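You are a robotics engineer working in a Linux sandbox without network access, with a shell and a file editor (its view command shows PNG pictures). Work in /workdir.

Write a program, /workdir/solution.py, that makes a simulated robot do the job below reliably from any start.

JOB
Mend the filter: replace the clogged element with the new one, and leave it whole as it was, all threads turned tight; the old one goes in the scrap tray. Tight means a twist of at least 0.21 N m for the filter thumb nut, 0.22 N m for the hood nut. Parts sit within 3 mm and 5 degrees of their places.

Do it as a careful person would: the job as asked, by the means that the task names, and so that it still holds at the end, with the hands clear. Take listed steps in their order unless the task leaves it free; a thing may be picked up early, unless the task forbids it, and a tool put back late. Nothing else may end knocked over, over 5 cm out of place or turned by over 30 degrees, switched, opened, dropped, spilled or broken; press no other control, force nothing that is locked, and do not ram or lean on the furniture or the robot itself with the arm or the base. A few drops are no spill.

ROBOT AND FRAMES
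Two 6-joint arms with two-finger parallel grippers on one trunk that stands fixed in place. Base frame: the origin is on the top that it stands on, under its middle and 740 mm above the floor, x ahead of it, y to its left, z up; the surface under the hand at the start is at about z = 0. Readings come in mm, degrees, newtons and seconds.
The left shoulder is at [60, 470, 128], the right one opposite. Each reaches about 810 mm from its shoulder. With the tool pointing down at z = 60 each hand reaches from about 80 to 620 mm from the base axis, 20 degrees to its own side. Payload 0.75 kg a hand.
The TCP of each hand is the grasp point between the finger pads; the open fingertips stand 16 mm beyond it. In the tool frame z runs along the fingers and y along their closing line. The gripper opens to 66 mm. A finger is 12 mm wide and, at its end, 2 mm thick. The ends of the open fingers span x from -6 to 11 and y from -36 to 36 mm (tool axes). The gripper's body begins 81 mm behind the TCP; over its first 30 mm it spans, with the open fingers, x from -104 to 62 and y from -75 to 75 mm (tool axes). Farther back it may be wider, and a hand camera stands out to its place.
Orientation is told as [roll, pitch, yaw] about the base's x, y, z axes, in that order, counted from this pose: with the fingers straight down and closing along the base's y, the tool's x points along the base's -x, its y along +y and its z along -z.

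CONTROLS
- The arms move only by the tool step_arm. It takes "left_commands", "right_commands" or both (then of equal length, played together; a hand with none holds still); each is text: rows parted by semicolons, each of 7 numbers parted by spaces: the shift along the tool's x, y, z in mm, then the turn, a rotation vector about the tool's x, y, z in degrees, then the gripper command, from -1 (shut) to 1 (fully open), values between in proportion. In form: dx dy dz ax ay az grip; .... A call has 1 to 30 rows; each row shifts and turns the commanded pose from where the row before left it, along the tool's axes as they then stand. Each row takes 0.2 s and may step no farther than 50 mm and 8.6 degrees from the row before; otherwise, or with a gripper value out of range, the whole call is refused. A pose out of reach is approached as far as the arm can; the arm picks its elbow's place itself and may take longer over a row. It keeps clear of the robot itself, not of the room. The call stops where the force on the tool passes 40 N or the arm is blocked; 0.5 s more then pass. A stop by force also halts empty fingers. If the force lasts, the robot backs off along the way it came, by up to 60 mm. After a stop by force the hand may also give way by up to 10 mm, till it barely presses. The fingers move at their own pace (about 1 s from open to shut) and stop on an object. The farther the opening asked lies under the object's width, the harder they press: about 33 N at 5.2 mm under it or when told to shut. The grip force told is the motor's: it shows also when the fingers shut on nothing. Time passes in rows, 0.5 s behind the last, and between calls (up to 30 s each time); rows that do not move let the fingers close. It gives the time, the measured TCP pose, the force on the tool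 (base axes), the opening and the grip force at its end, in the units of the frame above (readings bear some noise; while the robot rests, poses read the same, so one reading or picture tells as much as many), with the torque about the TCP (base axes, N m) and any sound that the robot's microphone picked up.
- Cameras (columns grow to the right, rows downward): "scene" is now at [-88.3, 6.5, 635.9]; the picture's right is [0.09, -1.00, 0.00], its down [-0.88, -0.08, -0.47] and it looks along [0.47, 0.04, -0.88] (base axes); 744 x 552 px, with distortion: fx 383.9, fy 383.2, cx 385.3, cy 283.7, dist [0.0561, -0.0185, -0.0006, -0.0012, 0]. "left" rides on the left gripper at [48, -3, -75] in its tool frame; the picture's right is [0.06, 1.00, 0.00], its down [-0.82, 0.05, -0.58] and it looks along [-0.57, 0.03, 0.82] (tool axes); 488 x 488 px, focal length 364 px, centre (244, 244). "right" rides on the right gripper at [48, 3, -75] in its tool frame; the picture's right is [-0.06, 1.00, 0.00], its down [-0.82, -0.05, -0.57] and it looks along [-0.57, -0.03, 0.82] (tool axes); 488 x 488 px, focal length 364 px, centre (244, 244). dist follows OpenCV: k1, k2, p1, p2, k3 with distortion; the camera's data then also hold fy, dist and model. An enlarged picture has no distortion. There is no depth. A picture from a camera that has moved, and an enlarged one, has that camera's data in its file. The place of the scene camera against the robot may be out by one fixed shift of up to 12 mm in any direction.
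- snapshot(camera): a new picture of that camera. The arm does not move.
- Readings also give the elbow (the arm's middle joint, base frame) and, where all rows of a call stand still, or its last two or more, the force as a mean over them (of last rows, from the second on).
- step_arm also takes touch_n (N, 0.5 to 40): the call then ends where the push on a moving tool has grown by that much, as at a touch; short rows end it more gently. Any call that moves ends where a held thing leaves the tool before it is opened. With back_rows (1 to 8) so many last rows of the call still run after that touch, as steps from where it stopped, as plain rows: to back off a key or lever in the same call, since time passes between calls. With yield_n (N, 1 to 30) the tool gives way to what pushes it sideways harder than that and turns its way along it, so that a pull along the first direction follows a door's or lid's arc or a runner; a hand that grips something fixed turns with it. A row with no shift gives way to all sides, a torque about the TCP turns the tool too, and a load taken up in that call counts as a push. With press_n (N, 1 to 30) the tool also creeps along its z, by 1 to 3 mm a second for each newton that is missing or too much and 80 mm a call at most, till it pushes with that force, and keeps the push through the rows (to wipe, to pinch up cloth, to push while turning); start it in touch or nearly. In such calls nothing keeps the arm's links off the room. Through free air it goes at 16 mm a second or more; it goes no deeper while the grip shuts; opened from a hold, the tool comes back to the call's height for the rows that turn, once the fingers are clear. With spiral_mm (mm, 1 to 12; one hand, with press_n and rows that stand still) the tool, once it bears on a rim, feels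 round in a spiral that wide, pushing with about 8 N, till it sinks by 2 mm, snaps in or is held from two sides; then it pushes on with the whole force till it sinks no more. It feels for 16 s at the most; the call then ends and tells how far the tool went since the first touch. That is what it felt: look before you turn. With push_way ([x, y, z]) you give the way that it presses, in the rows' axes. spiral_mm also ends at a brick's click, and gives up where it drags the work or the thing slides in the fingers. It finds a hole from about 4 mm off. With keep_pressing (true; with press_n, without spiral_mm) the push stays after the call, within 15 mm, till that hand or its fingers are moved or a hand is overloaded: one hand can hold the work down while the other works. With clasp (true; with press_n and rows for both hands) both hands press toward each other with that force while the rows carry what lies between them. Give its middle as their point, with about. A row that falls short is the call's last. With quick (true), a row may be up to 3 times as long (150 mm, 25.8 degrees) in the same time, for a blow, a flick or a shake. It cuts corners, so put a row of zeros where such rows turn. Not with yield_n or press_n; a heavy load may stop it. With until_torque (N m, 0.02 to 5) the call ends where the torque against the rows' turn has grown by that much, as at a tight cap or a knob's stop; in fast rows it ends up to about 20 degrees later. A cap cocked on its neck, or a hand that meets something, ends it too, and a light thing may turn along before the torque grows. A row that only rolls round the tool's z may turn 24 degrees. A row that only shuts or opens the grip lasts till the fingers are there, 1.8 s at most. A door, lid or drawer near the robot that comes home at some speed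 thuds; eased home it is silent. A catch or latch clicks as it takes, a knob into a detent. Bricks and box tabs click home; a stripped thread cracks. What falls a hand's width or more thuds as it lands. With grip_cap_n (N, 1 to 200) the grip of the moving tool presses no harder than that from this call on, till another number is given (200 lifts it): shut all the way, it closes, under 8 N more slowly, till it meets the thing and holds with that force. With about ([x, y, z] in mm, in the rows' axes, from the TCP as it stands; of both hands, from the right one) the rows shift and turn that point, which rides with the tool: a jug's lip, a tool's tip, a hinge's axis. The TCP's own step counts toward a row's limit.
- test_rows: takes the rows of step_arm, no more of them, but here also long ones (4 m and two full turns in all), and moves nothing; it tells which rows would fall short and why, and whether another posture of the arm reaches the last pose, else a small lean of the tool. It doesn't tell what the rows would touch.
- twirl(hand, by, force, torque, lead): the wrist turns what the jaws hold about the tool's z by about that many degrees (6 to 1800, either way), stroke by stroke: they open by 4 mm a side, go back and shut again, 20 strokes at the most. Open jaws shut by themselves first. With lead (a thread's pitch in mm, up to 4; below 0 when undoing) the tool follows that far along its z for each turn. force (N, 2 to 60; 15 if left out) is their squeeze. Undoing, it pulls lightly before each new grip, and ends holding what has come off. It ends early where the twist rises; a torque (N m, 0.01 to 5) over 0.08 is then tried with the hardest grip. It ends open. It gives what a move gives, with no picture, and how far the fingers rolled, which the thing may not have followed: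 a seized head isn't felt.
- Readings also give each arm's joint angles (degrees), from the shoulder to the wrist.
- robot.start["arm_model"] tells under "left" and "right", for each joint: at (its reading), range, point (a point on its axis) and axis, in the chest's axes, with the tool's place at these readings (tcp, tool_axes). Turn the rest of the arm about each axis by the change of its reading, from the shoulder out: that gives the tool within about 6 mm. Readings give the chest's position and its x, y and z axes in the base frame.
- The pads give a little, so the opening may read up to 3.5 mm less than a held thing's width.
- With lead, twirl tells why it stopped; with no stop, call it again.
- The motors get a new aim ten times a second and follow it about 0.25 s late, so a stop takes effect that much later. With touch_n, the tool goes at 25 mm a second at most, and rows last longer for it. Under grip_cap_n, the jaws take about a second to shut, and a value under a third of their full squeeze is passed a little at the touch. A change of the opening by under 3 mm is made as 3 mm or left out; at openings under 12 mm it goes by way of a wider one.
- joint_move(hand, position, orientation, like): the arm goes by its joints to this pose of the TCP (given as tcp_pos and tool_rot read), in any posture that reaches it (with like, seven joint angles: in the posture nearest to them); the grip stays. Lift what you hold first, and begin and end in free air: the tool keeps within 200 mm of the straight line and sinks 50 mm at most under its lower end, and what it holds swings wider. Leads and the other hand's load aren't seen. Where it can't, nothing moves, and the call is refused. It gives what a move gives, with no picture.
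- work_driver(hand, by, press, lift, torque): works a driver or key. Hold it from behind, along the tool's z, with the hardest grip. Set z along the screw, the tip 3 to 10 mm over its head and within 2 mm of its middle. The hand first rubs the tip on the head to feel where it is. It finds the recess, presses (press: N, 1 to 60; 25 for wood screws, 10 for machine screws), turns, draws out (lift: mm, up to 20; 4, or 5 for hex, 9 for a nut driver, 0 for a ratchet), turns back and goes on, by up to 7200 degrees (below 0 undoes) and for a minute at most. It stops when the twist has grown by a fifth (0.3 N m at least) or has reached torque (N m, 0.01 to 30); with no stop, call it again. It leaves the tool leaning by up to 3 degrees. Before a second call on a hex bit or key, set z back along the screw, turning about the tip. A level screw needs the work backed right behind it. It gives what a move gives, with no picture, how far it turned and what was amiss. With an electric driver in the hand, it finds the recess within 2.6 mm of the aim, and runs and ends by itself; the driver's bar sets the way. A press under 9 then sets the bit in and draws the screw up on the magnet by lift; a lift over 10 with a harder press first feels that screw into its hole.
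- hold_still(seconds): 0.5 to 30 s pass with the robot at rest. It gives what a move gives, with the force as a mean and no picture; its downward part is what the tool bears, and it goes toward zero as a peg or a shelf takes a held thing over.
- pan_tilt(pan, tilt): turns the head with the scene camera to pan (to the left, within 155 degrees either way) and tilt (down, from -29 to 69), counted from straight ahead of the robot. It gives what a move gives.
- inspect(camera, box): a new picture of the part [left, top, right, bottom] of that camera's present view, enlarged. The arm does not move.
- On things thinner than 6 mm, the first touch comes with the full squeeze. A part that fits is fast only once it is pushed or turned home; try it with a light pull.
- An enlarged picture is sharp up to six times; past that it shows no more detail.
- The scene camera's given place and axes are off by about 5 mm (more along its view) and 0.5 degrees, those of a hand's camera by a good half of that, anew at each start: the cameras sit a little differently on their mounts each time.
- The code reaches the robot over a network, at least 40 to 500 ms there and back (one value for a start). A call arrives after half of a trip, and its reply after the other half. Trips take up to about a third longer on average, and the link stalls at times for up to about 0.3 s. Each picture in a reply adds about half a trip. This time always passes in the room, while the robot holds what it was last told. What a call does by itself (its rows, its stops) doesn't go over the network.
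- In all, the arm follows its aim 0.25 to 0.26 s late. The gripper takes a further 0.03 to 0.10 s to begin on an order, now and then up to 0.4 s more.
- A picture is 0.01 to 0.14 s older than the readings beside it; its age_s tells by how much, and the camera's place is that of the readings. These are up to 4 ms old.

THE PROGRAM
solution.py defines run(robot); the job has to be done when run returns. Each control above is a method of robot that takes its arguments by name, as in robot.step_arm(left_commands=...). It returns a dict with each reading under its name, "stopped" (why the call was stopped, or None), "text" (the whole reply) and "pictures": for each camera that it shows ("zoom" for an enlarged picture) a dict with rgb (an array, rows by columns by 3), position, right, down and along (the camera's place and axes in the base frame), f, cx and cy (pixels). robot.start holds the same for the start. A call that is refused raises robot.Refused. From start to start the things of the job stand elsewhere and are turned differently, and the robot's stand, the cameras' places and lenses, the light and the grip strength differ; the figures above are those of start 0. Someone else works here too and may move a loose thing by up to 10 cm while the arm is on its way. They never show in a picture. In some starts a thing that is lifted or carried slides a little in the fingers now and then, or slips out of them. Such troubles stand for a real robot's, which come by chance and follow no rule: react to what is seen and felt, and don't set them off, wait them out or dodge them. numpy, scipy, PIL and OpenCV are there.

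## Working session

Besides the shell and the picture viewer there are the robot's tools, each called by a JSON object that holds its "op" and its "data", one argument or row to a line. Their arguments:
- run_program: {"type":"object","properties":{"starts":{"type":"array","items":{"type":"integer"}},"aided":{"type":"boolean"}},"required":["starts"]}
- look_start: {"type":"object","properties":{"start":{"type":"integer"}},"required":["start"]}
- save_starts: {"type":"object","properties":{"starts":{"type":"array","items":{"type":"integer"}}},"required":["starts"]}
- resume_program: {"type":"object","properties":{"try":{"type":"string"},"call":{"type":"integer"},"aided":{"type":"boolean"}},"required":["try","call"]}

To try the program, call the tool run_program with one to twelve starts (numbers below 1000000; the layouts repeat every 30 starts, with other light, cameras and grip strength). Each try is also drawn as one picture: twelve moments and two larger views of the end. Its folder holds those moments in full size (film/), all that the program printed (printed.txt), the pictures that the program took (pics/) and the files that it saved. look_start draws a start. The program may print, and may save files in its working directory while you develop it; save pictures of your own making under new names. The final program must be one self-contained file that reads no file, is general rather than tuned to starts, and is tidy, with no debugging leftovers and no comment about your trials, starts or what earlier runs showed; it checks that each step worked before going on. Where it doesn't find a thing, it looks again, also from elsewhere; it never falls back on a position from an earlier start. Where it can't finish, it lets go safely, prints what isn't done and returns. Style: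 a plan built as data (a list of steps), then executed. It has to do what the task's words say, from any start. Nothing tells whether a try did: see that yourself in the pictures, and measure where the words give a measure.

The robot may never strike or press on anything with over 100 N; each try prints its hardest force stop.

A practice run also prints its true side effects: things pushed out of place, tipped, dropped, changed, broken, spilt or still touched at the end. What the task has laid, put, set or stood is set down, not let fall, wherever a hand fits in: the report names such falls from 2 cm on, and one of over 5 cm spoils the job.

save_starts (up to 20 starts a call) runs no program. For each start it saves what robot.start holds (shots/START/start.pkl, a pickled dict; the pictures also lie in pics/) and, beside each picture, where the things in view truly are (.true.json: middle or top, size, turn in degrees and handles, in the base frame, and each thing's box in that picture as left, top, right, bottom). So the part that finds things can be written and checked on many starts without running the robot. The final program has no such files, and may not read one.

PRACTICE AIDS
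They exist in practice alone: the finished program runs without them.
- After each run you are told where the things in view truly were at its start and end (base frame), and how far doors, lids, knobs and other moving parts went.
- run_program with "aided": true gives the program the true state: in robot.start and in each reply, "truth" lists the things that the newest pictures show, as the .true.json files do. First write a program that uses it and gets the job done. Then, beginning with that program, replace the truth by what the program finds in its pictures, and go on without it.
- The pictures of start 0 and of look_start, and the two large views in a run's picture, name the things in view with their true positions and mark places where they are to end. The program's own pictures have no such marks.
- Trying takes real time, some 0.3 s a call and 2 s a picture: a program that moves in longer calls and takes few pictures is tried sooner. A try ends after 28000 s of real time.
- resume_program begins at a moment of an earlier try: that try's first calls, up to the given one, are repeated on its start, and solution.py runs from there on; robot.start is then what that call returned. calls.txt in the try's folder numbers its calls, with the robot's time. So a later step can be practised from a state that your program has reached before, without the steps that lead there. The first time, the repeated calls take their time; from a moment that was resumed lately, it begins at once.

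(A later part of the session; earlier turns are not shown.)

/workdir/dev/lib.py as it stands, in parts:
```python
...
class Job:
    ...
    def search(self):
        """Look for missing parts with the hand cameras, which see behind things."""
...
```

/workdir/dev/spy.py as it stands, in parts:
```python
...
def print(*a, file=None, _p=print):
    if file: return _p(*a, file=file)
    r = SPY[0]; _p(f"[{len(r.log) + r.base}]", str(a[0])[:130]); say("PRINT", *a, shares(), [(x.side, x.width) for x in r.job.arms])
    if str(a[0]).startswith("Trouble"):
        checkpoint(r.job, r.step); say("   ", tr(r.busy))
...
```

```bash
cd /workdir/dev && grep "feel\|==\|PRINT\|load" ../runs/035_start63/log.txt | cut -c1-175 | head -60
```

```text
[554] == put_on clamp disc t 990.0
[568]   load [0.7] slid [ 0.6 -0.1  0.2] [-0.1 -0.6 -0. ] w 37.8 at [414.8 223.4  20.4] true [425.0, 215.0] z21.0 tilt 1 yaw -52.0
[575]   load [0.87] slid [ 1.8 -0.  -1.1] [-0.1 -0.1 -0. ] w 37.8 at [211.2   5.4 170. ] true [222.0, -2.0] z170.0 tilt 0 yaw -89.0
[589]   feel True F [ 3.8 -6.1 18.3] tw -0.02 load [209.1   7.7 101.3]
[594] == put_on filter thumb nut t 1052.2
[608]   load [0.94] slid [-1.  -0.1 -0.6] [-0.  -0.4 -0. ] w 26.2 at [337.6 196.2  21.2] true [349.0, 187.0] z21.0 tilt 0 yaw 56.0
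[614]   load [0.91] slid [-1.  -0.  -0.5] [-0.1 -0.5 -0. ] w 26.2 at [206.3   6.5 168.6] true [220.0, -4.0] z169.0 tilt 1 yaw 157.0
[628]   feel True F [  6.4 -14.2   7.6] tw -0.04 load [210.3   7.9 142.5]
[633]   feel True F [ 2.  -3.3 22.2] tw -0.02 load [210.8   7.4 118.7]
[638]   feel True F [ -2.3   6.8 -24.6] tw -0.04 load [210.7   7.6 118.1]
[645] == tighten filter thumb nut t 1130.2
[719] == put_on filter hood t 1328.5
[734]   load [0.85] slid [ 0.  -0.1  1. ] [-0.1  0.2  0. ] w 26.6 at [477.  587.2  22.3] true [491.0, 574.0] z21.0 tilt 0 yaw 0.0
[741]   load [0.87] slid [-0.2 -0.1  8.1] [-0.1  0.4  0. ] w 26.6 at [210.4   5.7 160.7] true [219.0, -3.0] z159.0 tilt 0 yaw -87.0
[765]   feel True F [ 1.5 -7.8 18. ] tw -0.01 load [213.9   0.4  46.3]
[768]   feel True F [ 3.2 -7.6 23.2] tw -0.06 load [216.6  -5.3  45. ]
[772]   load [0.86] slid [-0.1 -0.1  7.6] [ 0.  5. -0.] w 26.6 at [209.   13.4  59.4] true [217.0, 1.0] z55.0 tilt 4 yaw -87.0
[778]   feel True F [ 2.5 -4.4 17.1] tw 0.07 load [210.5   1.   46.2]
[781]   feel True F [-1.1 -4.8 22.5] tw -0.05 load [212.5  -3.1  45.6]
[785]   load [0.84] slid [ 0.2 -0.1  7.1] [ 0.   9.1 -0. ] w 26.6 at [209.1  15.5  58.4] true [218.0, 3.0] z54.0 tilt 4 yaw -87.0
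[785] PRINT Trouble: the filter hood sits askew in the fingers. [] [('right', 66.1), ('left', 26.6)]
[792]   feel False F [ 0.4 -1.2 -7. ] tw 0.02 load [206.5  17.1  68.6]
[804]   load [0.82] slid [ 0.2 -0.1  7.1] [ 0.1  8.4 -0. ] w 26.6 at [469.  588.4  55. ] true [483.0, 576.0] z53.0 tilt 1 yaw 1.0
[810]   feel True F [-0.1  1.1  9.6] tw 0.08 load [472.8 589.6   1.6]
[830]   load [0.84] slid [-0.9 -0.1  0.2] [-0.3  0.6  0. ] w 26.6 at [471.1 588.6  21.6] true [485.0, 577.0] z20.0 tilt 1 yaw 1.0
[837]   load [0.89] slid [-1.1 -0.1  6.5] [-0.1  1.   0. ] w 26.6 at [209.1   5.1 163.1] true [220.0, -3.0] z162.0 tilt 0 yaw -87.0
[861]   feel True F [ 0.2 -1.1 15.4] tw -0.10 load [211.8   4.6  44. ]
[863]   feel True F [ 0.   3.7 22.2] tw -0.02 load [212.1   3.1  43.9]
[867]   load [0.86] slid [-0.9 -0.1  6.3] [ 0.   5.8 -0. ] w 26.6 at [207.8  15.8  55.7] true [219.0, 2.0] z51.0 tilt 5 yaw -87.0
[872]   feel True F [ 0.4  0.  17.3] tw -0.05 load [210.5   3.5  44. ]
[874]   feel True F [-0.5  5.6 23. ] tw 0.09 load [211.5   1.6  43.8]
[878]   load [0.79] slid [-0.5 -0.1  5.9] [-0. 10.  0.] w 26.6 at [207.9  15.4  55.9] true [220.0, 3.0] z51.0 tilt 5 yaw -87.0
[878] PRINT Trouble: the filter hood sits askew in the fingers. [] [('right', 66.1), ('left', 26.6)]
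[886]   feel False F [-0.2 -1.6 -9.1] tw 0.01 load [206.3  17.   65.6]
[898]   load [0.82] slid [-0.5 -0.1  5.9] [-0.   9.3  0. ] w 26.6 at [439.3 586.3  53. ] true [454.0, 575.0] z52.0 tilt 1 yaw 2.0
[905]   feel True F [-1.1  0.7 15.2] tw 0.11 load [444.6 586.1   0.2]
[928]   load [0.82] slid [-2.6 -0.1 -0. ] [-0.1  1.   0. ] w 26.6 at [444.6 585.9  22.5] true [460.0, 575.0] z22.0 tilt 0 yaw 3.0
[936]   load [0.87] slid [-2.7 -0.1  0. ] [-0.2  0.9  0. ] w 26.6 at [209.1   5.7 167.8] true [221.0, -2.0] z167.0 tilt 0 yaw -86.0
[960]   feel True F [-2.2  0.4 16.7] tw -0.03 load [210.    5.8  44.2]
[963]   feel True F [-2.8  8.4 27.9] tw 0.03 load [210.8   3.5  43.8]
[967]   load [0.89] slid [-2.4 -0.1 -0. ] [-0.2  2.4  0. ] w 26.6 at [210.5   6.   56.4] true [221.0, -2.0] z55.0 tilt 1 yaw -86.0
[972]   feel True F [-0.4  3.3 17.2] tw 0.00 load [209.8   5.3  44.3]
[974]   feel True F [-1.7  6.4 23.1] tw -0.07 load [210.7   4.   44.4]
[978]   load [0.87] slid [-2.4 -0.2 -0.1] [-0.1  2.5  0. ] w 26.6 at [212.9   6.1  56.7] true [223.0, -1.0] z56.0 tilt 0 yaw -86.0
[986]   feel True F [ 0.1 -0.4 10.9] tw 0.04 load [212.7   2.7  45.6]
[989]   feel True F [ 1.8 -1.2 26.1] tw -0.00 load [214.4  -0.1  45.7]
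[992]   load [0.85] slid [-2.3 -0.2 -0.1] [-0.1  3.7  0. ] w 26.6 at [206.7   9.2  56. ] true [218.0, 0.0] z55.0 tilt 2 yaw -87.0
[1001]   feel True F [-0.4  4.6 19.7] tw -0.02 load [210.4   7.5  20.5]
[1005] == put_on hood nut t 1728.7
[1020]   load [0.93] slid [ 1.2 -0.1 -0.6] [-0.1  0.   0. ] w 34.6 at [ 94.7 161.4  20.2] true [106.0, 154.0] z21.0 tilt 1 yaw 143.0
[1026]   load [0.9] slid [ 1.1 -0.1 -0.1] [-0.3  0.3  0. ] w 34.6 at [207.8   6.5 167. ] true [222.0, -3.0] z167.0 tilt 1 yaw -126.0
[1031]   feel True F [  6.5 -19.6   8.9] tw 0.00 load [211.2   7.9 155.4]
[1035]   feel True F [ -6.9  20.1 -12.3] tw -0.03 load [211.    7.4 154.4]
[1039] == tighten hood nut t 1788.7
[1101] == withdraw None t 1956.6
[1107] PRINT The filter is mended. [] [('right', 66.1), ('left', 58.8)]
```

```bash
cd /workdir/dev && cat > tries.py <<'EOF'
import re,sys,glob,numpy as np,collections
S=collections.defaultdict(list)
for f in sorted(sum([glob.glob(f'../runs/{r}*/log.txt') for r in sys.argv[1:]],[])):
    step=''; cur=None
    for l in open(f):
        if '== ' in l:
            step=l.split('== ')[1].split(' t ')[0]; cur=[f[12:-8].replace('start',''),'',[]]
            if step.startswith('put_on'): S[step].append(cur)
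        m=re.search(r'cal (\w)\w+ ([\d.]+)',l)
        if m and cur: cur[1]=m[1]
        m=re.search(r'feel (True|False) F \[(.*?)\] tw .* load \[(.*?)\]',l)
        if m and cur: cur[2].append(('' if m[1]=='True' else 'x')+f'{float(m[3].split()[2]):.0f}')
        if 'PRINT Trouble' in l and cur: cur[2].append('T')
for k,v in S.items():
    base=2 if 'nut' in k else 1
    bad=[c for c in v if len(c[2])>base and not (c[2][0]=='T' and len(c[2])==base+1)]
    print(k,len(v),'left',sum(c[1]=='l' for c in v),'bad',len(bad),' | '.join(f"{c[0]}{c[1]} {' '.join(c[2])}" for c in bad))
EOF
python3 tries.py 028 029 033 034
```

```text
put_on new element 48 left 6 bad 10 12l 35 29 | 18r 34 28 | 1r 35 29 | 30r 32 29 | 45r 36 29 | 48r 36 30 | 50r T 35 28 | 55r T 35 29 | 63r 34 28 | 67r 36 29
put_on baffle disc 48 left 16 bad 4 12l 116 116 116 116 73 | 1r T -1 73 | 49r 147 74 | 58l 131 74
put_on charcoal cartridge 48 left 16 bad 5 30l 155 82 | 52l 147 82 | 55r 115 82 | 60l 155 155 155 131 T x147 84 | 66l 116 82
put_on clamp disc 48 left 16 bad 7 30l 147 142 102 | 36l 148 102 | 39l 145 146 102 | 60l 155 102 | 63l 141 146 155 T -0 147 153 153 T -1 146 150 T 1 148 152 156 155 102 | 66l 147 156 155 147 102 | 69l 148 102
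put_on filter thumb nut 48 left 15 bad 7 26r -0 119 118 | 28l 155 154 119 118 | 29 T T T T T T | 49r 147 156 157 147 158 120 119 | 55r 156 119 118 | 63l 156 156 143 143 T 2 119 117 | 66l 154 119 118
put_on filter hood 47 left 8 bad 9 12l T T T 46 20 | 18r T T T 20 | 22l 46 45 44 45 20 | 26r T T T 20 | 3r T T 21 | 7 T T T T T T | 28l 46 36 47 21 | 37r 36 21 | 63l 47 20
put_on hood nut 46 left 15 bad 5 12l 157 x171 158 158 | 24r 157 x169 157 156 | 30l 158 x172 151 x164 156 x169 152 x164 152 x165 T T T T T T | 32r T x169 158 157 | 54r 157 x164 T 0 157 155
```

```bash
cd /workdir/dev && wc -l src/*.py && cat src/6_job.py
```

```text
   92 src/1_geometry.py
  100 src/2_parts.py
  271 src/3_vision.py
  350 src/4_arm.py
  240 src/5_bench.py
  525 src/6_job.py
 1578 total


# ---------------------------------------------------------------- the job

ROUGHLY = (2.5, 2.5)
STANDING_LEEWAY = (3, 3, 2.5, 0.5, 0.5, 0.01)
STROKE = 305.0                  # of the wrist, turning a nut
SEARCH = [STILL, STILL] + [size * spin(2, angle)[:, 0] for size in (1.6, 3.0) for angle in (0, 180, 90, 270, 45, 225, 135, 315)]


class Job:
    """The steps of the plan, and what they are made of."""

    def __init__(self, robot):
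        self.robot, self.bench = robot, Bench()
        self.arms = Arm(robot, "right"), Arm(robot, "left")
        self.camera_error = STILL

    # getting about

    def move(self, arm, goal):
        """Go round all things to the goal. One arm works at a time, so the other goes to rest first."""
        for other in self.arms:
            if other is not arm:
                self.rest(other)
        arm.travel(arm.sweep(self.bench.route(arm, goal), 24 if arm.held else 34))

    def has_room(self, arm, goal):
        return arm.reaches(goal) and self.bench.clearances([goal], arm.width)[0] > ROOM

    def rest(self, arm):
        goal = pose((250, -520 * arm.mirror, 300), tool_axes(-15 * arm.mirror))
        if norm(arm.miss(goal)[:3]) > 50:
            arm.travel(arm.sweep(self.bench.route(arm, goal), 34))
            arm.relax()

    def rise(self, arm, by):
        """Go up as far as the arm reaches, and away from the camera pole if that is near."""
        out = arm.tool[:3, 3] * [1, 1, 0]
        way = UP + out / 200 * (norm(out) < 110)
        goals = [shifted(arm.tool, height * way) for height in np.arange(by, 0, -4)]
        for goal in filter(arm.reaches, goals):
            return arm.go(goal, 10, ROUGHLY)

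    # looking

    def overview(self, pan=0):
        self.robot.pan_tilt(pan=pan, tilt=62)
        view = View(self.robot.snapshot(camera="scene")["pictures"]["scene"])
        view.frame = shifted(view.frame, -self.camera_error)
        return Overview(view)

    def close_up(self, camera, view, pixel):
        """An enlarged picture of what the view shows round this pixel."""
        rows, columns = view.mask.shape
        left, top = np.clip(np.rint(pixel) - (80, 60), 0, (columns - 160, rows - 120)).astype(int).tolist()
        picture = self.robot.inspect(camera=camera, box=[left, top, left + 160, top + 120])["pictures"]["zoom"]
        return View(picture, view.frame @ inv(camera_frame(view.picture)) @ camera_frame(picture))

    def find_filter(self):
        """Find the filter, whose known size also tells how high the head camera truly is."""
        for pan in (0, -20, 20):
            overview = self.overview(pan)
            self.bench.filter, _ = overview.filter()
            shown, under = self.bench.filter_parts()
            move, share = locate(overview.view, shown, (20, 20, 0), (8, 8, 10, 0.3, 0.3, 3), under, 2.0)
            if share > SURE:
                found = move @ self.bench.filter
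                self.bench.filter = standing(found[:3, 3] * [1, 1, 0], bearing(found[:, 0]))
                self.camera_error = self.camera_error + found[2, 3] * UP
                return
        self.bench.filter = None
        raise Trouble("the filter is not to be seen")

    def missing(self):
        known = [*self.bench.stack, *self.bench.loose, *(arm.held for arm in self.arms)]
        return [part for part in (*AS_FOUND, NEW_ELEMENT) if part not in known]

    def survey(self, pan=0):
        """Look over the table for the tray, the leaflet and the parts that are not known to be on the rod."""
        bench = self.bench
        for arm in self.arms:
            self.rest(arm)
        bench.overview = overview = self.overview(pan)
        (tray, red), (leaflet, pale) = overview.tray(), overview.leaflet()
        bench.tray, bench.leaflet = tray if red > 0.6 else None, leaflet if pale > 0.4 else bench.leaflet
        last_seen, bench.loose = bench.loose, {}
        self.seek_on_table("scene", overview)
        bench.loose = {**last_seen, **bench.loose}
        for part in self.missing():
            if bench.comes_next(part):
                self.seek_on_rod(overview, part)

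    def seek_on_table(self, camera, overview):
        """Try the missing parts on each stray thing in the picture."""
        bench, sightings = self.bench, []
        for pixel in overview.strays(bench.things([TRAY])):
            plain = [part for share, part, _ in sightings if share > PLAIN]
            wanted = [part for part in self.missing() if part not in plain]
            if not wanted:
                break
            view = self.close_up(camera, overview.view, pixel)
            for part in wanted:
                start = pose(bench.ground_under(overview.view.ground(pixel, part.middle)[0]))
                reach = 15 + part.height / 3
                move, share = locate(view, [(part, start)], (reach, reach, 0), STANDING_LEEWAY, grid=2.0)
                frame = pose(bench.ground_under((move @ start)[:3, 3]))
                if share > SURE and overview.shows_warm(part, frame) == part.warm:
                    sightings.append((share, part, frame))
        for _, part, frame in sorted(sightings, key=lambda sighting: -sighting[0]):
            if all(other is not part and norm((frame - at)[:3, 3]) > part.radius + other.radius - 8 for other, at in bench.loose.items()):
                bench.loose[part] = frame

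    def seek_on_rod(self, overview, part):
        """See whether a part has slipped down the rod."""
        bench = self.bench
        start = bench.on_rod(part.seat + 4)
        view = self.close_up("scene", overview.view, overview.view.project(carried(start, UP * part.middle)))
        move, share = locate(view, [(part, start)], (0, 0, 8), (1, 1, 3, 0.5, 0.5, 0.01), bench.filter_parts()[0], 1.0)
        if share > SURE and (part.seat != NEW_ELEMENT.seat or overview.shows_warm(part, start) == part.warm):
            bench.stack[part] = np.clip((move @ start)[2, 3], part.seat, part.seat + 8)

    def search(self):
        """Look for missing parts with the hand cameras, which see behind things."""
        for offset in sorted(lattice((130, 260, 0), 130), key=lambda offset: norm(offset - [130, 0, 0])):
            target = self.bench.filter[:3, 3] + offset
            for arm in self.arms:
                goal = arm.aimed_at(target, 400, arm.heading_to(target), -10)
                if self.missing() and not arm.held and self.has_room(arm, goal):
                    self.move(arm, goal)
                    arm.relax()
                    self.seek_on_table(arm.side, Overview(arm.look()))
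                    break

    def sight_filter(self, arm, view, reach=4, least=SURE):
        """Set the arm right by a picture of the filter. Tells whether it shows the filter as it should be."""
        shown, under = self.bench.filter_parts()
        return arm.calibrate(view, shown, under + ([(arm.held, arm.load)] if arm.held else []), reach, least) >= least

    def sight_part(self, arm, part, reach):
        """Find a loose part near where it is thought to stand."""
        arm.relax()
        frame = self.bench.loose.pop(part)
        move, share = locate(arm.look(), [(part, frame)], (reach, reach, 0), STANDING_LEEWAY)
        if share < SURE:
            raise Trouble(f"the {part.name} is not where it was")
        self.bench.loose[part] = pose((move @ frame)[:3, 3])

    def sight_load(self, arm):
        """See how the held part sits in the fingers. Gives the picture."""
        self.check_hold(arm)
        arm.relax()
        part, view = arm.held, arm.look()
        view.frame, frame = arm.mount, view.frame
        move, share = pose(), SURE
        for reach, turn in ((3, 3), (10, 12)):
            if share < PLAIN:
                fit = locate(view, [(part, inv(arm.grip))], (reach, 0, reach), (reach * 0.7, 0.4, reach * 0.7, 0.7, turn, 0.01), grid=1.0)
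                move, share = fit if fit[1] > share else (move, share)
        now, first = squared(move @ inv(arm.grip), [0, 1, 0]), inv(part.grip(arm.lean))
        turn, aside = tilt_of(inv(first) @ now), abs(now - first)[0, 3]
        arm.askew = share == SURE or (turn > 4 or aside > 3 if part.pitch else turn > 8)
        arm.grip, view.frame = inv(now), frame
        return view

    def check_hold(self, arm):
        if not arm.grips(arm.held):
            raise Trouble(f"the {arm.held.name} is not properly held")

    # taking

    def merit(self, arm, part, lean, place):
        """How well the arm can hold the part at a place, or on the rod if that is None; under 0 it can't."""
        bench = self.bench
        if place is not None:
            return max(bench.stances(arm, part, place, part.grip(lean)).values(), default=-1.0)
        heading = arm.heading_to(bench.filter[:3, 3])
        spare = min(arm.spare(bench.on_rod(height, heading) @ part.grip(lean)) for height in (part.seat, ROD_TOP + 20))
        return min(spare - SPARE, 40 - norm((bench.filter[:3, 3] - arm.shoulder)[:2]) / 25) if lean in part.leans else -1.0

    def handler(self, part, *places):
        """The arm and lean that serve best at all these places, or None."""
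        options = [(min(self.merit(arm, part, lean, place) for place in places), arm, lean)
                   for arm in self.arms for lean in sorted({0, 20, 35, 45, *part.leans})]
        options = [(merit - lean / 5, arm, lean) for merit, arm, lean in options if merit > 0]
        return max(options, key=lambda option: option[0])[1:] if options else None

    def whereabouts(self, part):
        if part in self.bench.stack:
            return None
        if part not in self.bench.loose:
            raise Trouble(f"the {part.name} is not to be seen")
        return self.bench.ground_under(self.bench.loose[part][:3, 3])

    def grasp(self, arm, part, goal):
        arm.settle(goal, 6)
        arm.shut()
        if not arm.grips(part):
            raise Trouble(f"the fingers missed the {part.name}")

    def check_stack(self, arm):
        """Look that the top part sits as it should."""
        arm.relax()
        view, (*below, (part, frame)) = arm.look(), self.bench.filter_parts()[0]
        self.sight_filter(arm, view, 8)
        move, share = locate(view, [(part, frame)], STILL, (0.7, 0.7, 1.5, 1, 1, 0.01), below)
        if share < SURE or abs(move @ frame - frame)[2, 3] > 4 or tilt_of(move) > 4:
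            del self.bench.stack[part]
            raise Trouble(f"the {part.name} does not sit right")

    def over_stack(self, arm, part, heading, lean):
        """Bring the open hand over the top part of the filter, and look."""
        goal = self.bench.on_rod(self.bench.stack[part], heading) @ part.grip(lean)
        height = self.bench.top + 16 + TIP - goal[2, 3]
        self.move(arm, shifted(goal, height * UP))
        arm.play(arm.rows_to_grip(FULL_OPENING))
        arm.go(shifted(goal, min(height, 45) * UP), 10, ROUGHLY)
        self.check_stack(arm)

    def leave_stack(self, arm):
        """Let go of the top part, look that it sits right, and lift the hand clear."""
        self.let_go(arm)
        self.rise(arm, 35)
        self.check_stack(arm)
        self.rise(arm, self.bench.top + 16 + TIP - arm.tool[2, 3])

    def take_off(self, arm, part, lean):
        """Take the top part off the rod."""
        bench = self.bench
        heading = arm.heading_to(bench.filter[:3, 3])
        self.over_stack(arm, part, heading, lean)
        if part.pitch:
            self.unscrew(arm, part, heading)
        else:
            self.grasp(arm, part, bench.on_rod(bench.stack[part], heading) @ part.grip(lean))
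        del bench.stack[part]
        arm.held, arm.grip, arm.lean = part, part.grip(lean), lean
        arm.go(bench.on_rod(ROD_TOP + 14, bearing(arm.load[:, 0])) @ arm.grip, 6, ROUGHLY)
        self.sight_load(arm)

    def unscrew(self, arm, nut, heading):
        """Turn the nut stroke by stroke till a light pull lifts it."""
        bench = self.bench
        arm.play(arm.rows_to_roll(STROKE / 2))
        for _ in range(16):
            self.grasp(arm, nut, bench.on_rod(bench.stack[nut], heading - STROKE / 2) @ nut.grip(0))
            arm.play(arm.rows_to_relax() + arm.rows_to_roll(-STROKE, 16))
            bench.stack[nut] = min(bench.stack[nut] + nut.pitch * STROKE / 360, nut.seat + 6 * nut.pitch)
            if not arm.feel(shifted(arm.tool, 12 * UP), 4):
                return
            arm.release(opening_for(nut), STROKE)
        raise Trouble(f"the {nut.name} does not come loose")

    def pick_up(self, arm, part, lean):
        """Take a part from the table."""
        bench, grip = self.bench, part.grip(lean)
        heading = bench.stance(arm, part, self.whereabouts(part), grip)

        def goal(rise):
            return standing(bench.loose[part][:3, 3] + rise * UP, heading) @ grip

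        self.move(arm, goal(HOVER))
        self.sight_part(arm, part, 18)
        arm.play(arm.rows_to_grip(opening_for(part)))
        arm.go(goal(18), 10, ROUGHLY)
        self.sight_part(arm, part, 4)
        self.grasp(arm, part, goal(0))
        del bench.loose[part]
        arm.held, arm.grip, arm.lean = part, grip, lean
        self.rise(arm, 20)
        self.sight_load(arm)
        self.rise(arm, HOVER - 20)

    def take(self, part, *destinations):
        """Take the part from where it is with an arm that can bring it to the destination. Gives that arm."""
        for arm in self.arms:
            if arm.held is part:
                if all(not arm.askew and self.merit(arm, part, arm.lean, place) > 0 for place in destinations):
                    return arm
                self.set_aside(part, *destinations)
        source = self.whereabouts(part)
        choice = self.handler(part, source, *destinations)
        if not choice and destinations:
            self.set_aside(part, *destinations)
            source = self.whereabouts(part)
            choice = self.handler(part, source, *destinations)
        if not choice:
            raise Trouble(f"the {part.name} is out of reach")
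        (self.take_off if source is None else self.pick_up)(choice[0], part, choice[1])
        return choice[0]

    # putting

    def let_go(self, arm):
        arm.held = None
        arm.release(arm.width + 24)

    def bring_over(self, arm, place):
        """Carry the held part to above this place. Gives its heading there."""
        heading = self.bench.stance(arm, arm.held, place, arm.grip)
        self.move(arm, standing(place + HOVER * UP, heading) @ arm.grip)
        self.sight_load(arm)
        return heading

    def set_down(self, arm, place, heading):
        """Stand the held part at the place under it."""
        part = arm.held
        arm.go(standing(place + 10 * UP, heading) @ arm.grip, 10, (1.5, 2))
        if not arm.feel(standing(place - 18 * UP, heading) @ arm.grip, 4):
            raise Trouble(f"the {part.name} finds nothing to stand on")
        self.check_hold(arm)
        if arm.load[2, 3] > place[2] + 9:
            raise Trouble(f"something is under the {part.name}")
        self.bench.loose[part] = pose(arm.load[:3, 3])
        self.let_go(arm)
        self.rise(arm, 30)
        self.sight_part(arm, part, 8)
        self.rise(arm, HOVER - 30)

    def lower_on_rod(self, arm, heading, rest):
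        """Thread the held part on the rod and down to the height where it should come to rest."""
        bench, height = self.bench, ROD_TOP
        self.move(arm, bench.on_rod(height + 16, heading) @ arm.grip)
        for aside in SEARCH:
            room = 0.5 if ROD_SHOULDER - 4 < height < ROD_TOP - 3 else 1.0

            def goal(height):
                return shifted(bench.on_rod(height, heading), room * aside) @ arm.grip

            arm.go(goal(height + 12), 6, (1.5, 2))
            self.sight_filter(arm, self.sight_load(arm))
            if arm.askew:
                raise Trouble(f"the {arm.held.name} sits askew in the fingers")
            arm.go(goal(height + 5.5), 4)
            arm.feel(goal(rest - 15), 6.5, goal(arm.load[2, 3]))
            if rest + 2.5 < arm.load[2, 3] < ROD_TOP - 3:       # on the rod, so it may only be rubbing
                arm.feel(goal(rest - 15), 6.5, goal(arm.load[2, 3]), push=6)
            self.check_hold(arm)
            height = min(arm.load[2, 3], ROD_TOP)
            if height < rest + 4 and (not arm.held.pitch or self.start_thread(arm)):
                return
        raise Trouble(f"the {arm.held.name} does not go on")

    def start_thread(self, arm):
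        """Turn the nut that is pressed on its thread. Tells whether it has caught."""
        arm.play(arm.rows_to_roll(STROKE, 10), until_torque=0.15)
        if arm.feel(shifted(arm.tool, 12 * UP), 4):
            return True
        arm.play(arm.rows_to_roll(-STROKE, 16))
        return False

    # the steps

    def prepare(self):
        """Find out where things stand, and how the arms and their cameras truly lie."""
        for arm in self.arms:
            arm.errors, arm.doubt = np.zeros(9), FIRST_DOUBT
            self.rest(arm)
            arm.mount = camera_on_tool(arm.look().picture, arm.given_mount, arm.width)
        self.find_filter()
        self.survey()
        middle = self.bench.on_rod(100)[:3, 3]
        for arm in sorted(self.arms, key=lambda arm: -norm(arm.shoulder - middle)):
            heading, good, least = arm.heading_to(middle), 0, PLAIN
            for aside, lean in ((0, 25), (0, 0), (45, 0), (-45, 0), (0, 42), (20, 30), (-20, 30), (20, 10), (-20, 10)):
                goal = arm.aimed_at(middle, 255, heading + aside, lean)
                if good < 4 and self.has_room(arm, goal):
                    self.move(arm, goal)
                    arm.relax()
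                    least -= 0.025
                    good += self.sight_filter(arm, arm.look(), 10 if good else 45, least)
            if good < 2:
                raise Trouble(f"the {arm.side} hand can't make out the filter")

    def set_aside(self, part, *destinations):
        """Stand the part on the table, where an arm can take it on to the rod or to the given destination."""
        if part in self.bench.loose and not destinations:
            return
        arm = self.take(part)
        for place in self.bench.free_places(arm, part):
            roomy = any(merit > 15 for merit in self.bench.stances(arm, part, place, arm.grip).values())
            if roomy and self.handler(part, place, *(destinations or [None])):
                return self.set_down(arm, place, self.bring_over(arm, place))
        raise Trouble(f"there is no room for the {part.name}")

    def scrap(self, part):
        """Stand the part in the middle of the tray."""
        bench = self.bench
        if bench.tray is None:
            raise Trouble("the scrap tray is not to be seen")
        if part in bench.loose and self.whereabouts(part)[2] == TRAY_FLOOR:
            return
        place = bench.ground_under(bench.tray[:3, 3])
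        arm = self.take(part, place)
        heading = self.bring_over(arm, place)
        if not self.overview().shows_tray(bench.tray):
            raise Trouble("the scrap tray is not where it was")
        self.set_down(arm, place, heading)

    def put_on(self, part):
        bench = self.bench
        arm = self.take(part, None)
        heading = arm.heading_to(bench.filter[:3, 3])
        if part.pitch:
            self.lower_on_rod(arm, heading + STROKE / 2, part.seat + 6.3 * part.pitch)
        else:
            self.lower_on_rod(arm, heading, part.seat)
        bench.stack[part] = part.seat + 5.3 * part.pitch
        self.leave_stack(arm)

    def tighten(self, nut):
        bench, idle = self.bench, 0.05
        if nut not in bench.stack:
            self.put_on(nut)
        arm = max(self.arms, key=lambda arm: self.merit(arm, nut, 0, None))
        heading = arm.heading_to(bench.filter[:3, 3])
        self.over_stack(arm, nut, heading, 0)
        arm.play(arm.rows_to_roll(-STROKE / 2))
        for _ in range(14):
            self.grasp(arm, nut, bench.on_rod(bench.stack[nut], heading + STROKE / 2) @ nut.grip(0))
            arm.relax()
            start = arm.joints[5]
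            if arm.play(arm.rows_to_roll(STROKE - 15, 5), until_torque=0.1) and arm.twist < idle + 0.08:
                idle = max(arm.twist, 0.02)
            elif self.draw_up(arm, idle + nut.tight + 0.1) > idle + nut.tight + 0.03:
                bench.stack[nut] = nut.seat
                return self.leave_stack(arm)
            turn = abs(arm.joints[5] - start)
            bench.stack[nut] = max(bench.stack[nut] - nut.pitch * turn / 360, nut.seat)
            arm.release(opening_for(nut), -turn)
        raise Trouble(f"the {nut.name} does not get tight")

    def draw_up(self, arm, twist):
        """Turn on by small steps till the wrist feels this twist. Gives the most that it felt."""
        most = 0.0
        for _ in range(30):
            if most >= twist or abs(arm.joints[5]) > HIGHEST[5] - 3:
                break
            arm.play(arm.rows_to_roll(2.5))
            most = max(most, arm.twist)
        return most

    def withdraw(self):
        """Take the hands away and look that the clogged element is still in the tray."""
        self.bench.loose.clear()
        self.survey()
        self.scrap(OLD_ELEMENT)
        for arm in self.arms:
            self.rest(arm)

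    # after a trouble

    def get_clear(self, arm):
        """Lift the hand out of its work, with the part if it still holds that."""
        bench = self.bench
        arm.wait(2)
        if not (arm.held and arm.grips(arm.held)):
            self.let_go(arm)
        lowest = min(arm.tool[2, 3] - TIP, arm.load[2, 3] if arm.held else np.inf)
        at_rod = norm((arm.tool - bench.filter)[:2, 3]) < 40 if bench.filter is not None else False
        height = (bench.top + 16 if at_rod else HOVER) - lowest
        if at_rod and arm.held and height > 12 and arm.feel(shifted(arm.tool, 12 * UP), 4):
            bench.stack[arm.held] = arm.load[2, 3]
            self.let_go(arm)
        self.rise(arm, height)

    def recover(self, pan):
        """Get the hands clear and find out anew where things are."""
        for arm in self.arms:
            self.get_clear(arm)
        if self.bench.filter is not None:
            self.survey(pan)
            self.search()

    def carry_out(self, step, *arguments):
        """Do a step, and after a trouble try it again. Tells whether it has worked."""
        for attempt, pan in enumerate((0, 0, 0, -15, 15, 0)):
            try:
                if attempt:
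                    self.recover(pan)
                step(self, *arguments)
                return True
            except (Trouble, self.robot.Refused) as trouble:
                print(f"Trouble: {trouble}.")
        return False

    def give_up(self):
        """Stand a held part on the table and take the hands away."""
        for arm in self.arms:
            self.get_clear(arm)
            if arm.held:
                self.set_aside(arm.held)
            self.rest(arm)


PLAN = [
    ("find the things", Job.prepare),
    ("take off the hood nut", Job.set_aside, HOOD_NUT),
    ("take off the hood", Job.set_aside, HOOD),
    ("take off the thumb nut", Job.set_aside, THUMB_NUT),
    ("take off the clamp disc", Job.set_aside, CLAMP),
    ("take off the charcoal cartridge", Job.set_aside, CHARCOAL),
    ("take off the baffle disc", Job.set_aside, BAFFLE),
    ("put the clogged element in the scrap tray", Job.scrap, OLD_ELEMENT),
    ("put on the new element", Job.put_on, NEW_ELEMENT),
    ("put on the baffle disc", Job.put_on, BAFFLE),
    ("put on the charcoal cartridge", Job.put_on, CHARCOAL),
    ("put on the clamp disc", Job.put_on, CLAMP),
    ("start the thumb nut", Job.put_on, THUMB_NUT),
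    ("tighten the thumb nut", Job.tighten, THUMB_NUT),
    ("put on the hood", Job.put_on, HOOD),
    ("start the hood nut", Job.put_on, HOOD_NUT),
    ("tighten the hood nut", Job.tighten, HOOD_NUT),
    ("check the tray and take the hands away", Job.withdraw),
]


def run(robot):
    job = Job(robot)
    for number, (_, step, *arguments) in enumerate(PLAN):
        if not job.carry_out(step, *arguments):
            job.carry_out(Job.give_up)
            print("Not done: " + "; ".join(words for words, *_ in PLAN[number:]) + ".")
            return
    print("The filter is mended.")
```

```bash
cd /workdir/dev && cat src/4_arm.py
```

```text
# ---------------------------------------------------------------- the arms

UPPER_ARM, FOREARM, HAND, ELBOW_CRANK = 305.85, 300.0, 199.7, 11.23
FLANGE = spin(1, 90)
LOWEST = np.array([-170, -95, 30, -170, 15, -168])          # joint angles that moves keep within
HIGHEST = np.array([170, 66, 170, 170, 122, 168])
STIFFNESS = np.array([1.3, 2.3, 3.2, 0.4, 1.3, 0.15])       # N m a degree
FINE = np.array([0.11, 0.11, 0.15, 0.28, 0.28, 1.0])        # degrees that move the tool by about 1 mm
FIRST_DOUBT = spread([0.9, 0.6, 0.6, 2.8, 1.6, 2.8], [12, 12, 5])
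FULL_OPENING = 66.0
GAIN = 0.8
LAG = 5.5                                                   # so far behind its command, the tool has met something


class Arm:
    """One arm, moved in joint angles with its sag and friction made up for.

    A joint rests anywhere within a band round its command. `way` tells for each joint at which
    end of the band (-1 to 1) it is being pulled, and `aim` where the command is reckoned to stand.
    `errors`, six joint offsets and a shift, lead from the readings to the true pose.
    """

    def __init__(self, robot, side):
        self.robot, self.side = robot, side
        self.mirror = 1 if side == "right" else -1
        self.shoulder = np.array([60.0, -470.0 * self.mirror, 128.0])
        self.errors, self.doubt = np.zeros(9), FIRST_DOUBT
        self.way, self.slack = np.zeros(6), np.ones(6)
        self.opening = FULL_OPENING
        self.held, self.grip = None, pose()         # the part in the fingers, and the tool's pose in its frame
        self.lean, self.askew = 0, False            # how it was taken, and whether it has shifted too far since
        self.read(robot.start)
        self.given_mount = inv(self.forward(self.joints)) @ camera_frame(robot.start["pictures"][side])
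        self.mount = self.given_mount
        self.resync()

    # kinematics

    def links(self, joints):
        """Points on and directions of the six axes, and the tool's pose."""
        waist = spin(2, self.mirror * joints[0])
        elbow = self.shoulder + waist @ spin(1, joints[1] + ELBOW_CRANK)[:, 2] * UPPER_ARM
        forearm = waist @ spin(1, joints[1] + joints[2] - 90)
        wrist = elbow + forearm[:, 0] * FOREARM
        rolled = forearm @ spin(0, self.mirror * joints[3])
        hand = rolled @ spin(1, joints[4])
        tool = pose(wrist + hand[:, 0] * HAND, hand @ spin(0, self.mirror * joints[5]) @ FLANGE)
        axes = [self.mirror * UP, waist[:, 1], waist[:, 1], self.mirror * forearm[:, 0], rolled[:, 1], self.mirror * hand[:, 0]]
        return np.array([self.shoulder, self.shoulder, elbow, wrist, wrist, wrist]), np.array(axes), tool

    def forward(self, joints):
        return self.links(joints)[2]

    def inverse(self, tool):
        wrist = tool[:3, 3] - tool[:3, 2] * HAND - self.shoulder
        bend = np.arccos(np.clip((wrist @ wrist - UPPER_ARM ** 2 - FOREARM ** 2) / (2 * UPPER_ARM * FOREARM), -1, 1))
        slant = np.arctan2(norm(wrist[:2]), wrist[2]) - np.arctan2(FOREARM * np.sin(bend), UPPER_ARM + FOREARM * np.cos(bend))
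        bend, slant = np.degrees([bend, slant])
        rest = (spin(2, bearing(wrist)) @ spin(1, slant + bend - 90)).T @ tool[:3, :3] @ FLANGE.T
        return np.array([self.mirror * bearing(wrist), slant - ELBOW_CRANK, bend + ELBOW_CRANK,
                         self.mirror * bearing([-rest[2, 0], rest[1, 0]]), tilt_of(rest[::-1, ::-1]),
                         self.mirror * bearing([rest[0, 2], rest[0, 1]])])

    def tool_at(self, joints, errors=None):
        errors = self.errors if errors is None else errors
        return shifted(self.forward(joints + errors[:6]), errors[6:9])

    def joints_for(self, tool):
        return self.inverse(shifted(tool, -self.errors[6:])) - self.errors[:6]

    def spare(self, tool):
        """By about how far the pose lies within the arm's reach."""
        joints = self.joints_for(tool)
        return np.min(np.minimum(joints - LOWEST, HIGHEST - joints) * [6, 6, 1.1, 3.5, 3.5, 3.5])

    def reaches(self, tool):
        return self.spare(tool) > 0

    def check_reach(self, tool):
        if self.spare(tool) < -6:
            raise Trouble(f"the {self.side} arm does not reach")

    def heading_to(self, place):
        return bearing(np.asarray(place)[:2] - self.shoulder[:2])

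    def aimed_at(self, target, distance, heading, lean):
        """The tool's pose from which its camera looks at the target."""
        camera = pose(axes=tool_axes(heading, lean)) @ self.mount
        return pose(target - carried(camera, distance * UP), tool_axes(heading, lean))

    @property
    def tool(self):
        return self.tool_at(self.joints)

    @property
    def load(self):
        """The frame of the held part."""
        return self.tool @ inv(self.grip)

    def grips(self, part):
        return self.opening == 0 and -5 < self.width - part.width < 2

    @property
    def twist(self):
        """The torque against a clockwise turn of the hand."""
        return -self.torque @ self.tool[:3, 2]

    # sag and friction

    def give(self, joints, force):
        """How far the command has to lead each joint for the tool to push with this force."""
        points, axes, tool = self.links(joints)
        return np.cross(axes, tool[:3, 3] - points) @ force / 1000 / STIFFNESS

    def band(self, joints):
        """The middle and the half width of each joint's band."""
        points, _, tool = self.links(joints)
        out = [norm(p[:2] - self.shoulder[:2]) / 1000 for p in (points[2], points[3], tool[:3, 3])]
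        moment = 8.8 * out[0] * np.sign(joints[1] + ELBOW_CRANK) + 8.8 * out[1] + 2.6 * out[2]
        middle = np.array([0, -0.19 * moment, -0.4, 0, 0, 0]) + self.give(joints, (self.held.weight if self.held else 0) * UP)
        return middle, self.slack * [0.23, 0.58 + 0.08 * moment, 0.46, 0.2, 0.25, 0.2]

    def lead(self, joints, way):
        middle, half = self.band(joints)
        return middle + way * half

    def strain(self):
        """How far the command stands from the middle of each band, by the motors' torques in free air."""
        points, axes, _ = self.links(self.joints)
        torques = np.r_[np.cross(axes[:3], points[3] - points[:3]) @ self.force / 1000, axes[3:] @ self.torque]
        return ([0, 0.8, 0, 0, 0, 0] - torques) / STIFFNESS

    def resync(self):
        """Work out the standing command anew, after the robot has changed it."""
        self.way = np.clip(self.strain() / self.band(self.joints)[1], -1, 1)
        self.aim = self.joints + self.lead(self.joints, 0) + self.strain()

    def learn(self, moving):
        """Correct the reckoning in free air. Joints that have just been moving rest at the end of their band."""
        middle, half = self.band(self.joints)
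        error = self.joints + middle + self.strain() - self.aim
        self.aim = self.aim + error * (0.3 if np.abs(error).max() < 2 else 1)
        self.slack = np.clip(self.slack * (1 + 0.08 * moving * (self.strain() * self.way / half - 1)), 0.5, 1.6)

    # talking to the robot

    def read(self, reply):
        place, angles = reply[self.side + "_tcp_pos"], reply[self.side + "_tool_rot"]
        self.joints = self.inverse(pose(place, Rotation.from_euler("xyz", angles, degrees=True).as_matrix() @ FINGERS_DOWN))
        self.force = np.array(reply[self.side + "_ft_force"], float)
        self.torque = np.array(reply[self.side + "_wrist_torque"], float)
        self.width = reply[self.side + "_gripper_width"]
        self.stopped = reply["stopped"] or ("a row fell short" if "hand out of reach" in reply["text"] else None)

    def play(self, rows, **options):
        """Run rows of (shift, turn, opening). Tells whether they all ran."""
        for first in range(0, len(rows), 30):
            text = "; ".join(" ".join(f"{v:.4f}" for v in (*shift, *turn, 2 * opening / FULL_OPENING - 1))
                             for shift, turn, opening in rows[first:first + 30])
            self.read(self.robot.step_arm(**{self.side + "_commands": text}, **options))
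            if self.stopped:
                self.resync()
                return False
        return True

    def rows_to(self, aims):
        """Rows that take the command through these joint angles."""
        rows, last = [], self.forward(self.aim)
        for self.aim in aims:
            start, end = last, self.forward(self.aim)
            step = inv(start) @ end
            count = int(max(norm(step[:3, 3]) / 48, norm(turn_of(step[:3, :3])) / 8.4)) + 1
            for k in range(count):
                here = between(start, end, (k + 1) / count)
                step, last = inv(last) @ here, here
                rows.append((step[:3, 3], turn_of(step[:3, :3]), self.opening))
        return rows

    def rows_to_relax(self):
        """Rows that put the command in the middle of the bands, where the arm neither pushes nor creeps."""
        self.way = np.zeros(6)
        return self.rows_to([self.joints + self.lead(self.joints, self.way)])

    def rows_to_grip(self, opening):
        self.opening = float(np.clip(opening, 0, FULL_OPENING))
        return [(STILL, STILL, self.opening)] * 3

    def rows_to_roll(self, degrees, pace=23.0):
        """Rows that turn the hand about its own axis, clockwise as seen from the wrist."""
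        count = int(abs(degrees) / pace) + 1
        self.aim = self.aim + np.eye(6)[5] * self.mirror * degrees
        return [(STILL, UP * degrees / count, self.opening)] * count

    def wait(self, seconds):
        self.read(self.robot.hold_still(seconds=seconds))
        self.resync()

    def relax(self):
        self.play(self.rows_to_relax())

    def shut(self):
        self.play(self.rows_to_grip(0))

    def release(self, opening=FULL_OPENING, roll=0.0):
        rows = self.rows_to_relax() + self.rows_to_grip(self.opening)[:2] + self.rows_to_grip(opening)
        self.play(rows + (self.rows_to_roll(roll) if roll else []))

    def follow(self, path, **options):
        """Lead the joints through the path, taking up their slack first. Tells whether all rows ran."""
        aims, last = [], self.joints
        for k, joints in enumerate(path):
            ahead = path[min(k + 2, len(path) - 1)] - last
            self.way = np.where(np.abs(ahead) > 0.3 * FINE, np.sign(ahead), self.way)
            if k == 0:
                aims.append(last + self.lead(last, 0.8 * self.way))
            aims.append(joints + self.lead(joints, self.way))
            last = joints
        return self.play(self.rows_to(aims), **options)

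    def travel(self, path):
        """Follow the path through free air."""
        before = self.joints
        if not self.follow(path):
            raise Trouble(f"the {self.side} arm was stopped ({self.stopped})")
        self.learn((self.joints - before) * self.way > 0.5)

    def sweep(self, corners, pace):
        """Joint angles along the way by the joints through these poses, about pace a row at most."""
        path, last = [], self.joints
        for joints in map(self.joints_for, corners):
            length = np.abs((joints - last) * [8, 8, 8, 5, 5, 4]).max()
            if length > 1:
                path += [last + (joints - last) * share for share in eased(length, pace)]
            last = joints
        return path or [last]

    def line(self, goal, pace):
        """Joint angles along the straight way to the goal, pace a row at most, eased at both ends."""
        start = self.tool
        length = max(norm(goal[:3, 3] - start[:3, 3]), 2 * norm(turn_of(goal[:3, :3] @ start[:3, :3].T)))
        return [self.joints_for(between(start, goal, share)) for share in eased(length, pace)]

    def miss(self, goal):
        """The shift and the turn that lead from the tool to the goal."""
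        tool = self.tool
        return np.r_[goal[:3, 3] - tool[:3, 3], turn_of(goal[:3, :3] @ tool[:3, :3].T)]

    def close_in(self, goal, within=(0.7, 1.2)):
        """Creep up on a near goal, to within so much (sideways, up or down).

        The shoulder has by far the most slack, so the other joints make up for its small misses.
        A joint that turns round takes up less than its slack, so as not to overshoot.
        """
        unit = np.array([within[0], within[0], within[1], within[0], within[0], 3.0])
        for _ in range(8):
            before, miss = self.joints, self.miss(goal) / unit
            if np.abs(miss).max() < 1:
                break
            points, axes, tool = self.links(before + self.errors[:6])
            effect = np.c_[np.radians(np.cross(axes, tool[:3, 3] - points)), axes].T / unit[:, None]
            steps = [np.linalg.lstsq(effect * used, miss, rcond=None)[0] for used in ([1, 0, 1, 1, 1, 1], [1] * 6)]
            step = steps[int(np.abs(miss - effect @ steps[0]).max() > 0.7)]
            step[norm(effect, axis=0) * np.abs(step) < 0.3] = 0
            turning = (step != 0) & (np.sign(step) != self.way)
            self.way = np.where(turning, np.sign(step), self.way)
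            if not self.play(self.rows_to([GAIN * step + np.where(turning, before + self.lead(before, 0.8 * self.way), self.aim)])):
                raise Trouble(f"the {self.side} arm was stopped ({self.stopped})")
            self.learn((self.joints - before) * self.way > 0.4 * FINE)

    def go(self, goal, pace=8.0, within=(0.7, 1.2)):
        """Go straight to the goal through free air."""
        self.check_reach(goal)
        if np.abs(self.miss(goal)).max() > 4:
            self.travel(self.line(goal, pace))
        self.close_in(goal, within)

    def settle(self, goal, pace):
        """Go to the goal and make sure that the arm doesn't creep on."""
        for _ in range(3):
            self.go(goal, pace)
            self.relax()
            if np.abs(self.miss(goal)[:3]).max() < 1.8:
                return

    def feel(self, goal, pace=5.0, start=None, push=0.0):
        """Go toward the goal by short steps till something holds the tool back. Tells whether it does.

        A stretched arm lags at the lightest touch; with a push it goes on till it presses that much harder.
        """
        start = self.tool if start is None else start
        length, gone, last = norm((goal - start)[:3, 3]), 0.0, self.joints
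        way = (goal - start)[:3, 3] / length
        spring = (self.tool_at(last + self.give(last, push * way)) - self.tool)[:3, 3] @ way
        while gone < length:
            behind = gone - (self.tool - start)[:3, 3] @ way
            if behind > LAG + spring or behind > 2.5 and -self.force @ way > 22:
                return True
            gone = min(gone + np.clip(pace + spring - behind, 2, pace), length)
            joints = self.joints_for(between(start, goal, gone / length))
            self.way = np.where(np.abs(joints - last) > 0.2 * FINE, np.sign(joints - last), self.way)
            if not self.play(self.rows_to([q + self.lead(q, self.way) for q in ((last + joints) / 2, joints)])):
                return True
            last = joints
        return self.miss(goal)[:3] @ way > LAG

    def look(self):
        picture = self.robot.snapshot(camera=self.side)["pictures"][self.side]
        self.joints = self.inverse(camera_frame(picture) @ inv(self.given_mount))
        view = View(picture, self.tool @ self.mount)
        mask_fingers(view, self.tool, self.width)
        return view

    def calibrate(self, view, things, others, reach, least):
        """Correct the arm's errors by a fresh picture of things whose place is known.

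        Gives the share of their edges that the picture bears out; under `least` nothing changes.
        """
        def camera(x):
            return nudged(self.tool_at(self.joints, x) @ self.mount, x[9:])

        expected, doubt = np.r_[self.errors, np.zeros(6)], spread([0.05] * 6, [0.6] * 3, [0.3] * 3, [0.15] * 3)
        doubt[:9, :9] += self.doubt
        fits = []
        for values in expected + guesses(doubt, 2 * reach):
            view.frame = camera(values)
            values[6:9] -= best_shift(view, *visible_edges(view, things, others, 3.5), lattice((reach, reach, 0), 1.5), 1.5)
            for near in (8, 5, 3, 2, 1.5, 1.5):
                view.frame = camera(values)
                match = match_edges(view, *visible_edges(view, things, others), near)
                values, left = solve(lambda x: match.misses(camera=camera(x)), values, doubt, near / 4, expected)
            fits.append((match.share(camera=camera(values)), values, left))
            share, values, left = max(fits, key=lambda fit: fit[0])
            if share > PLAIN and len(fits) > 3 + reach // 3:
                break
        if share >= least:
            self.errors, self.doubt = values[:9], left[:9, :9]
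        view.frame = camera(values if share >= least else expected)
        return share


def eased(length, pace):
    """Shares of a way, one a row, starting and ending gently."""
    rising, step = [], min(1.5, pace)
    while 2 * sum(rising) < length:
        rising.append(step)
        step = min(2 * step, pace)
    steps = np.array(rising + rising[::-1] if length > 1.5 else [1.0])
    return np.cumsum(steps) / steps.sum()
```

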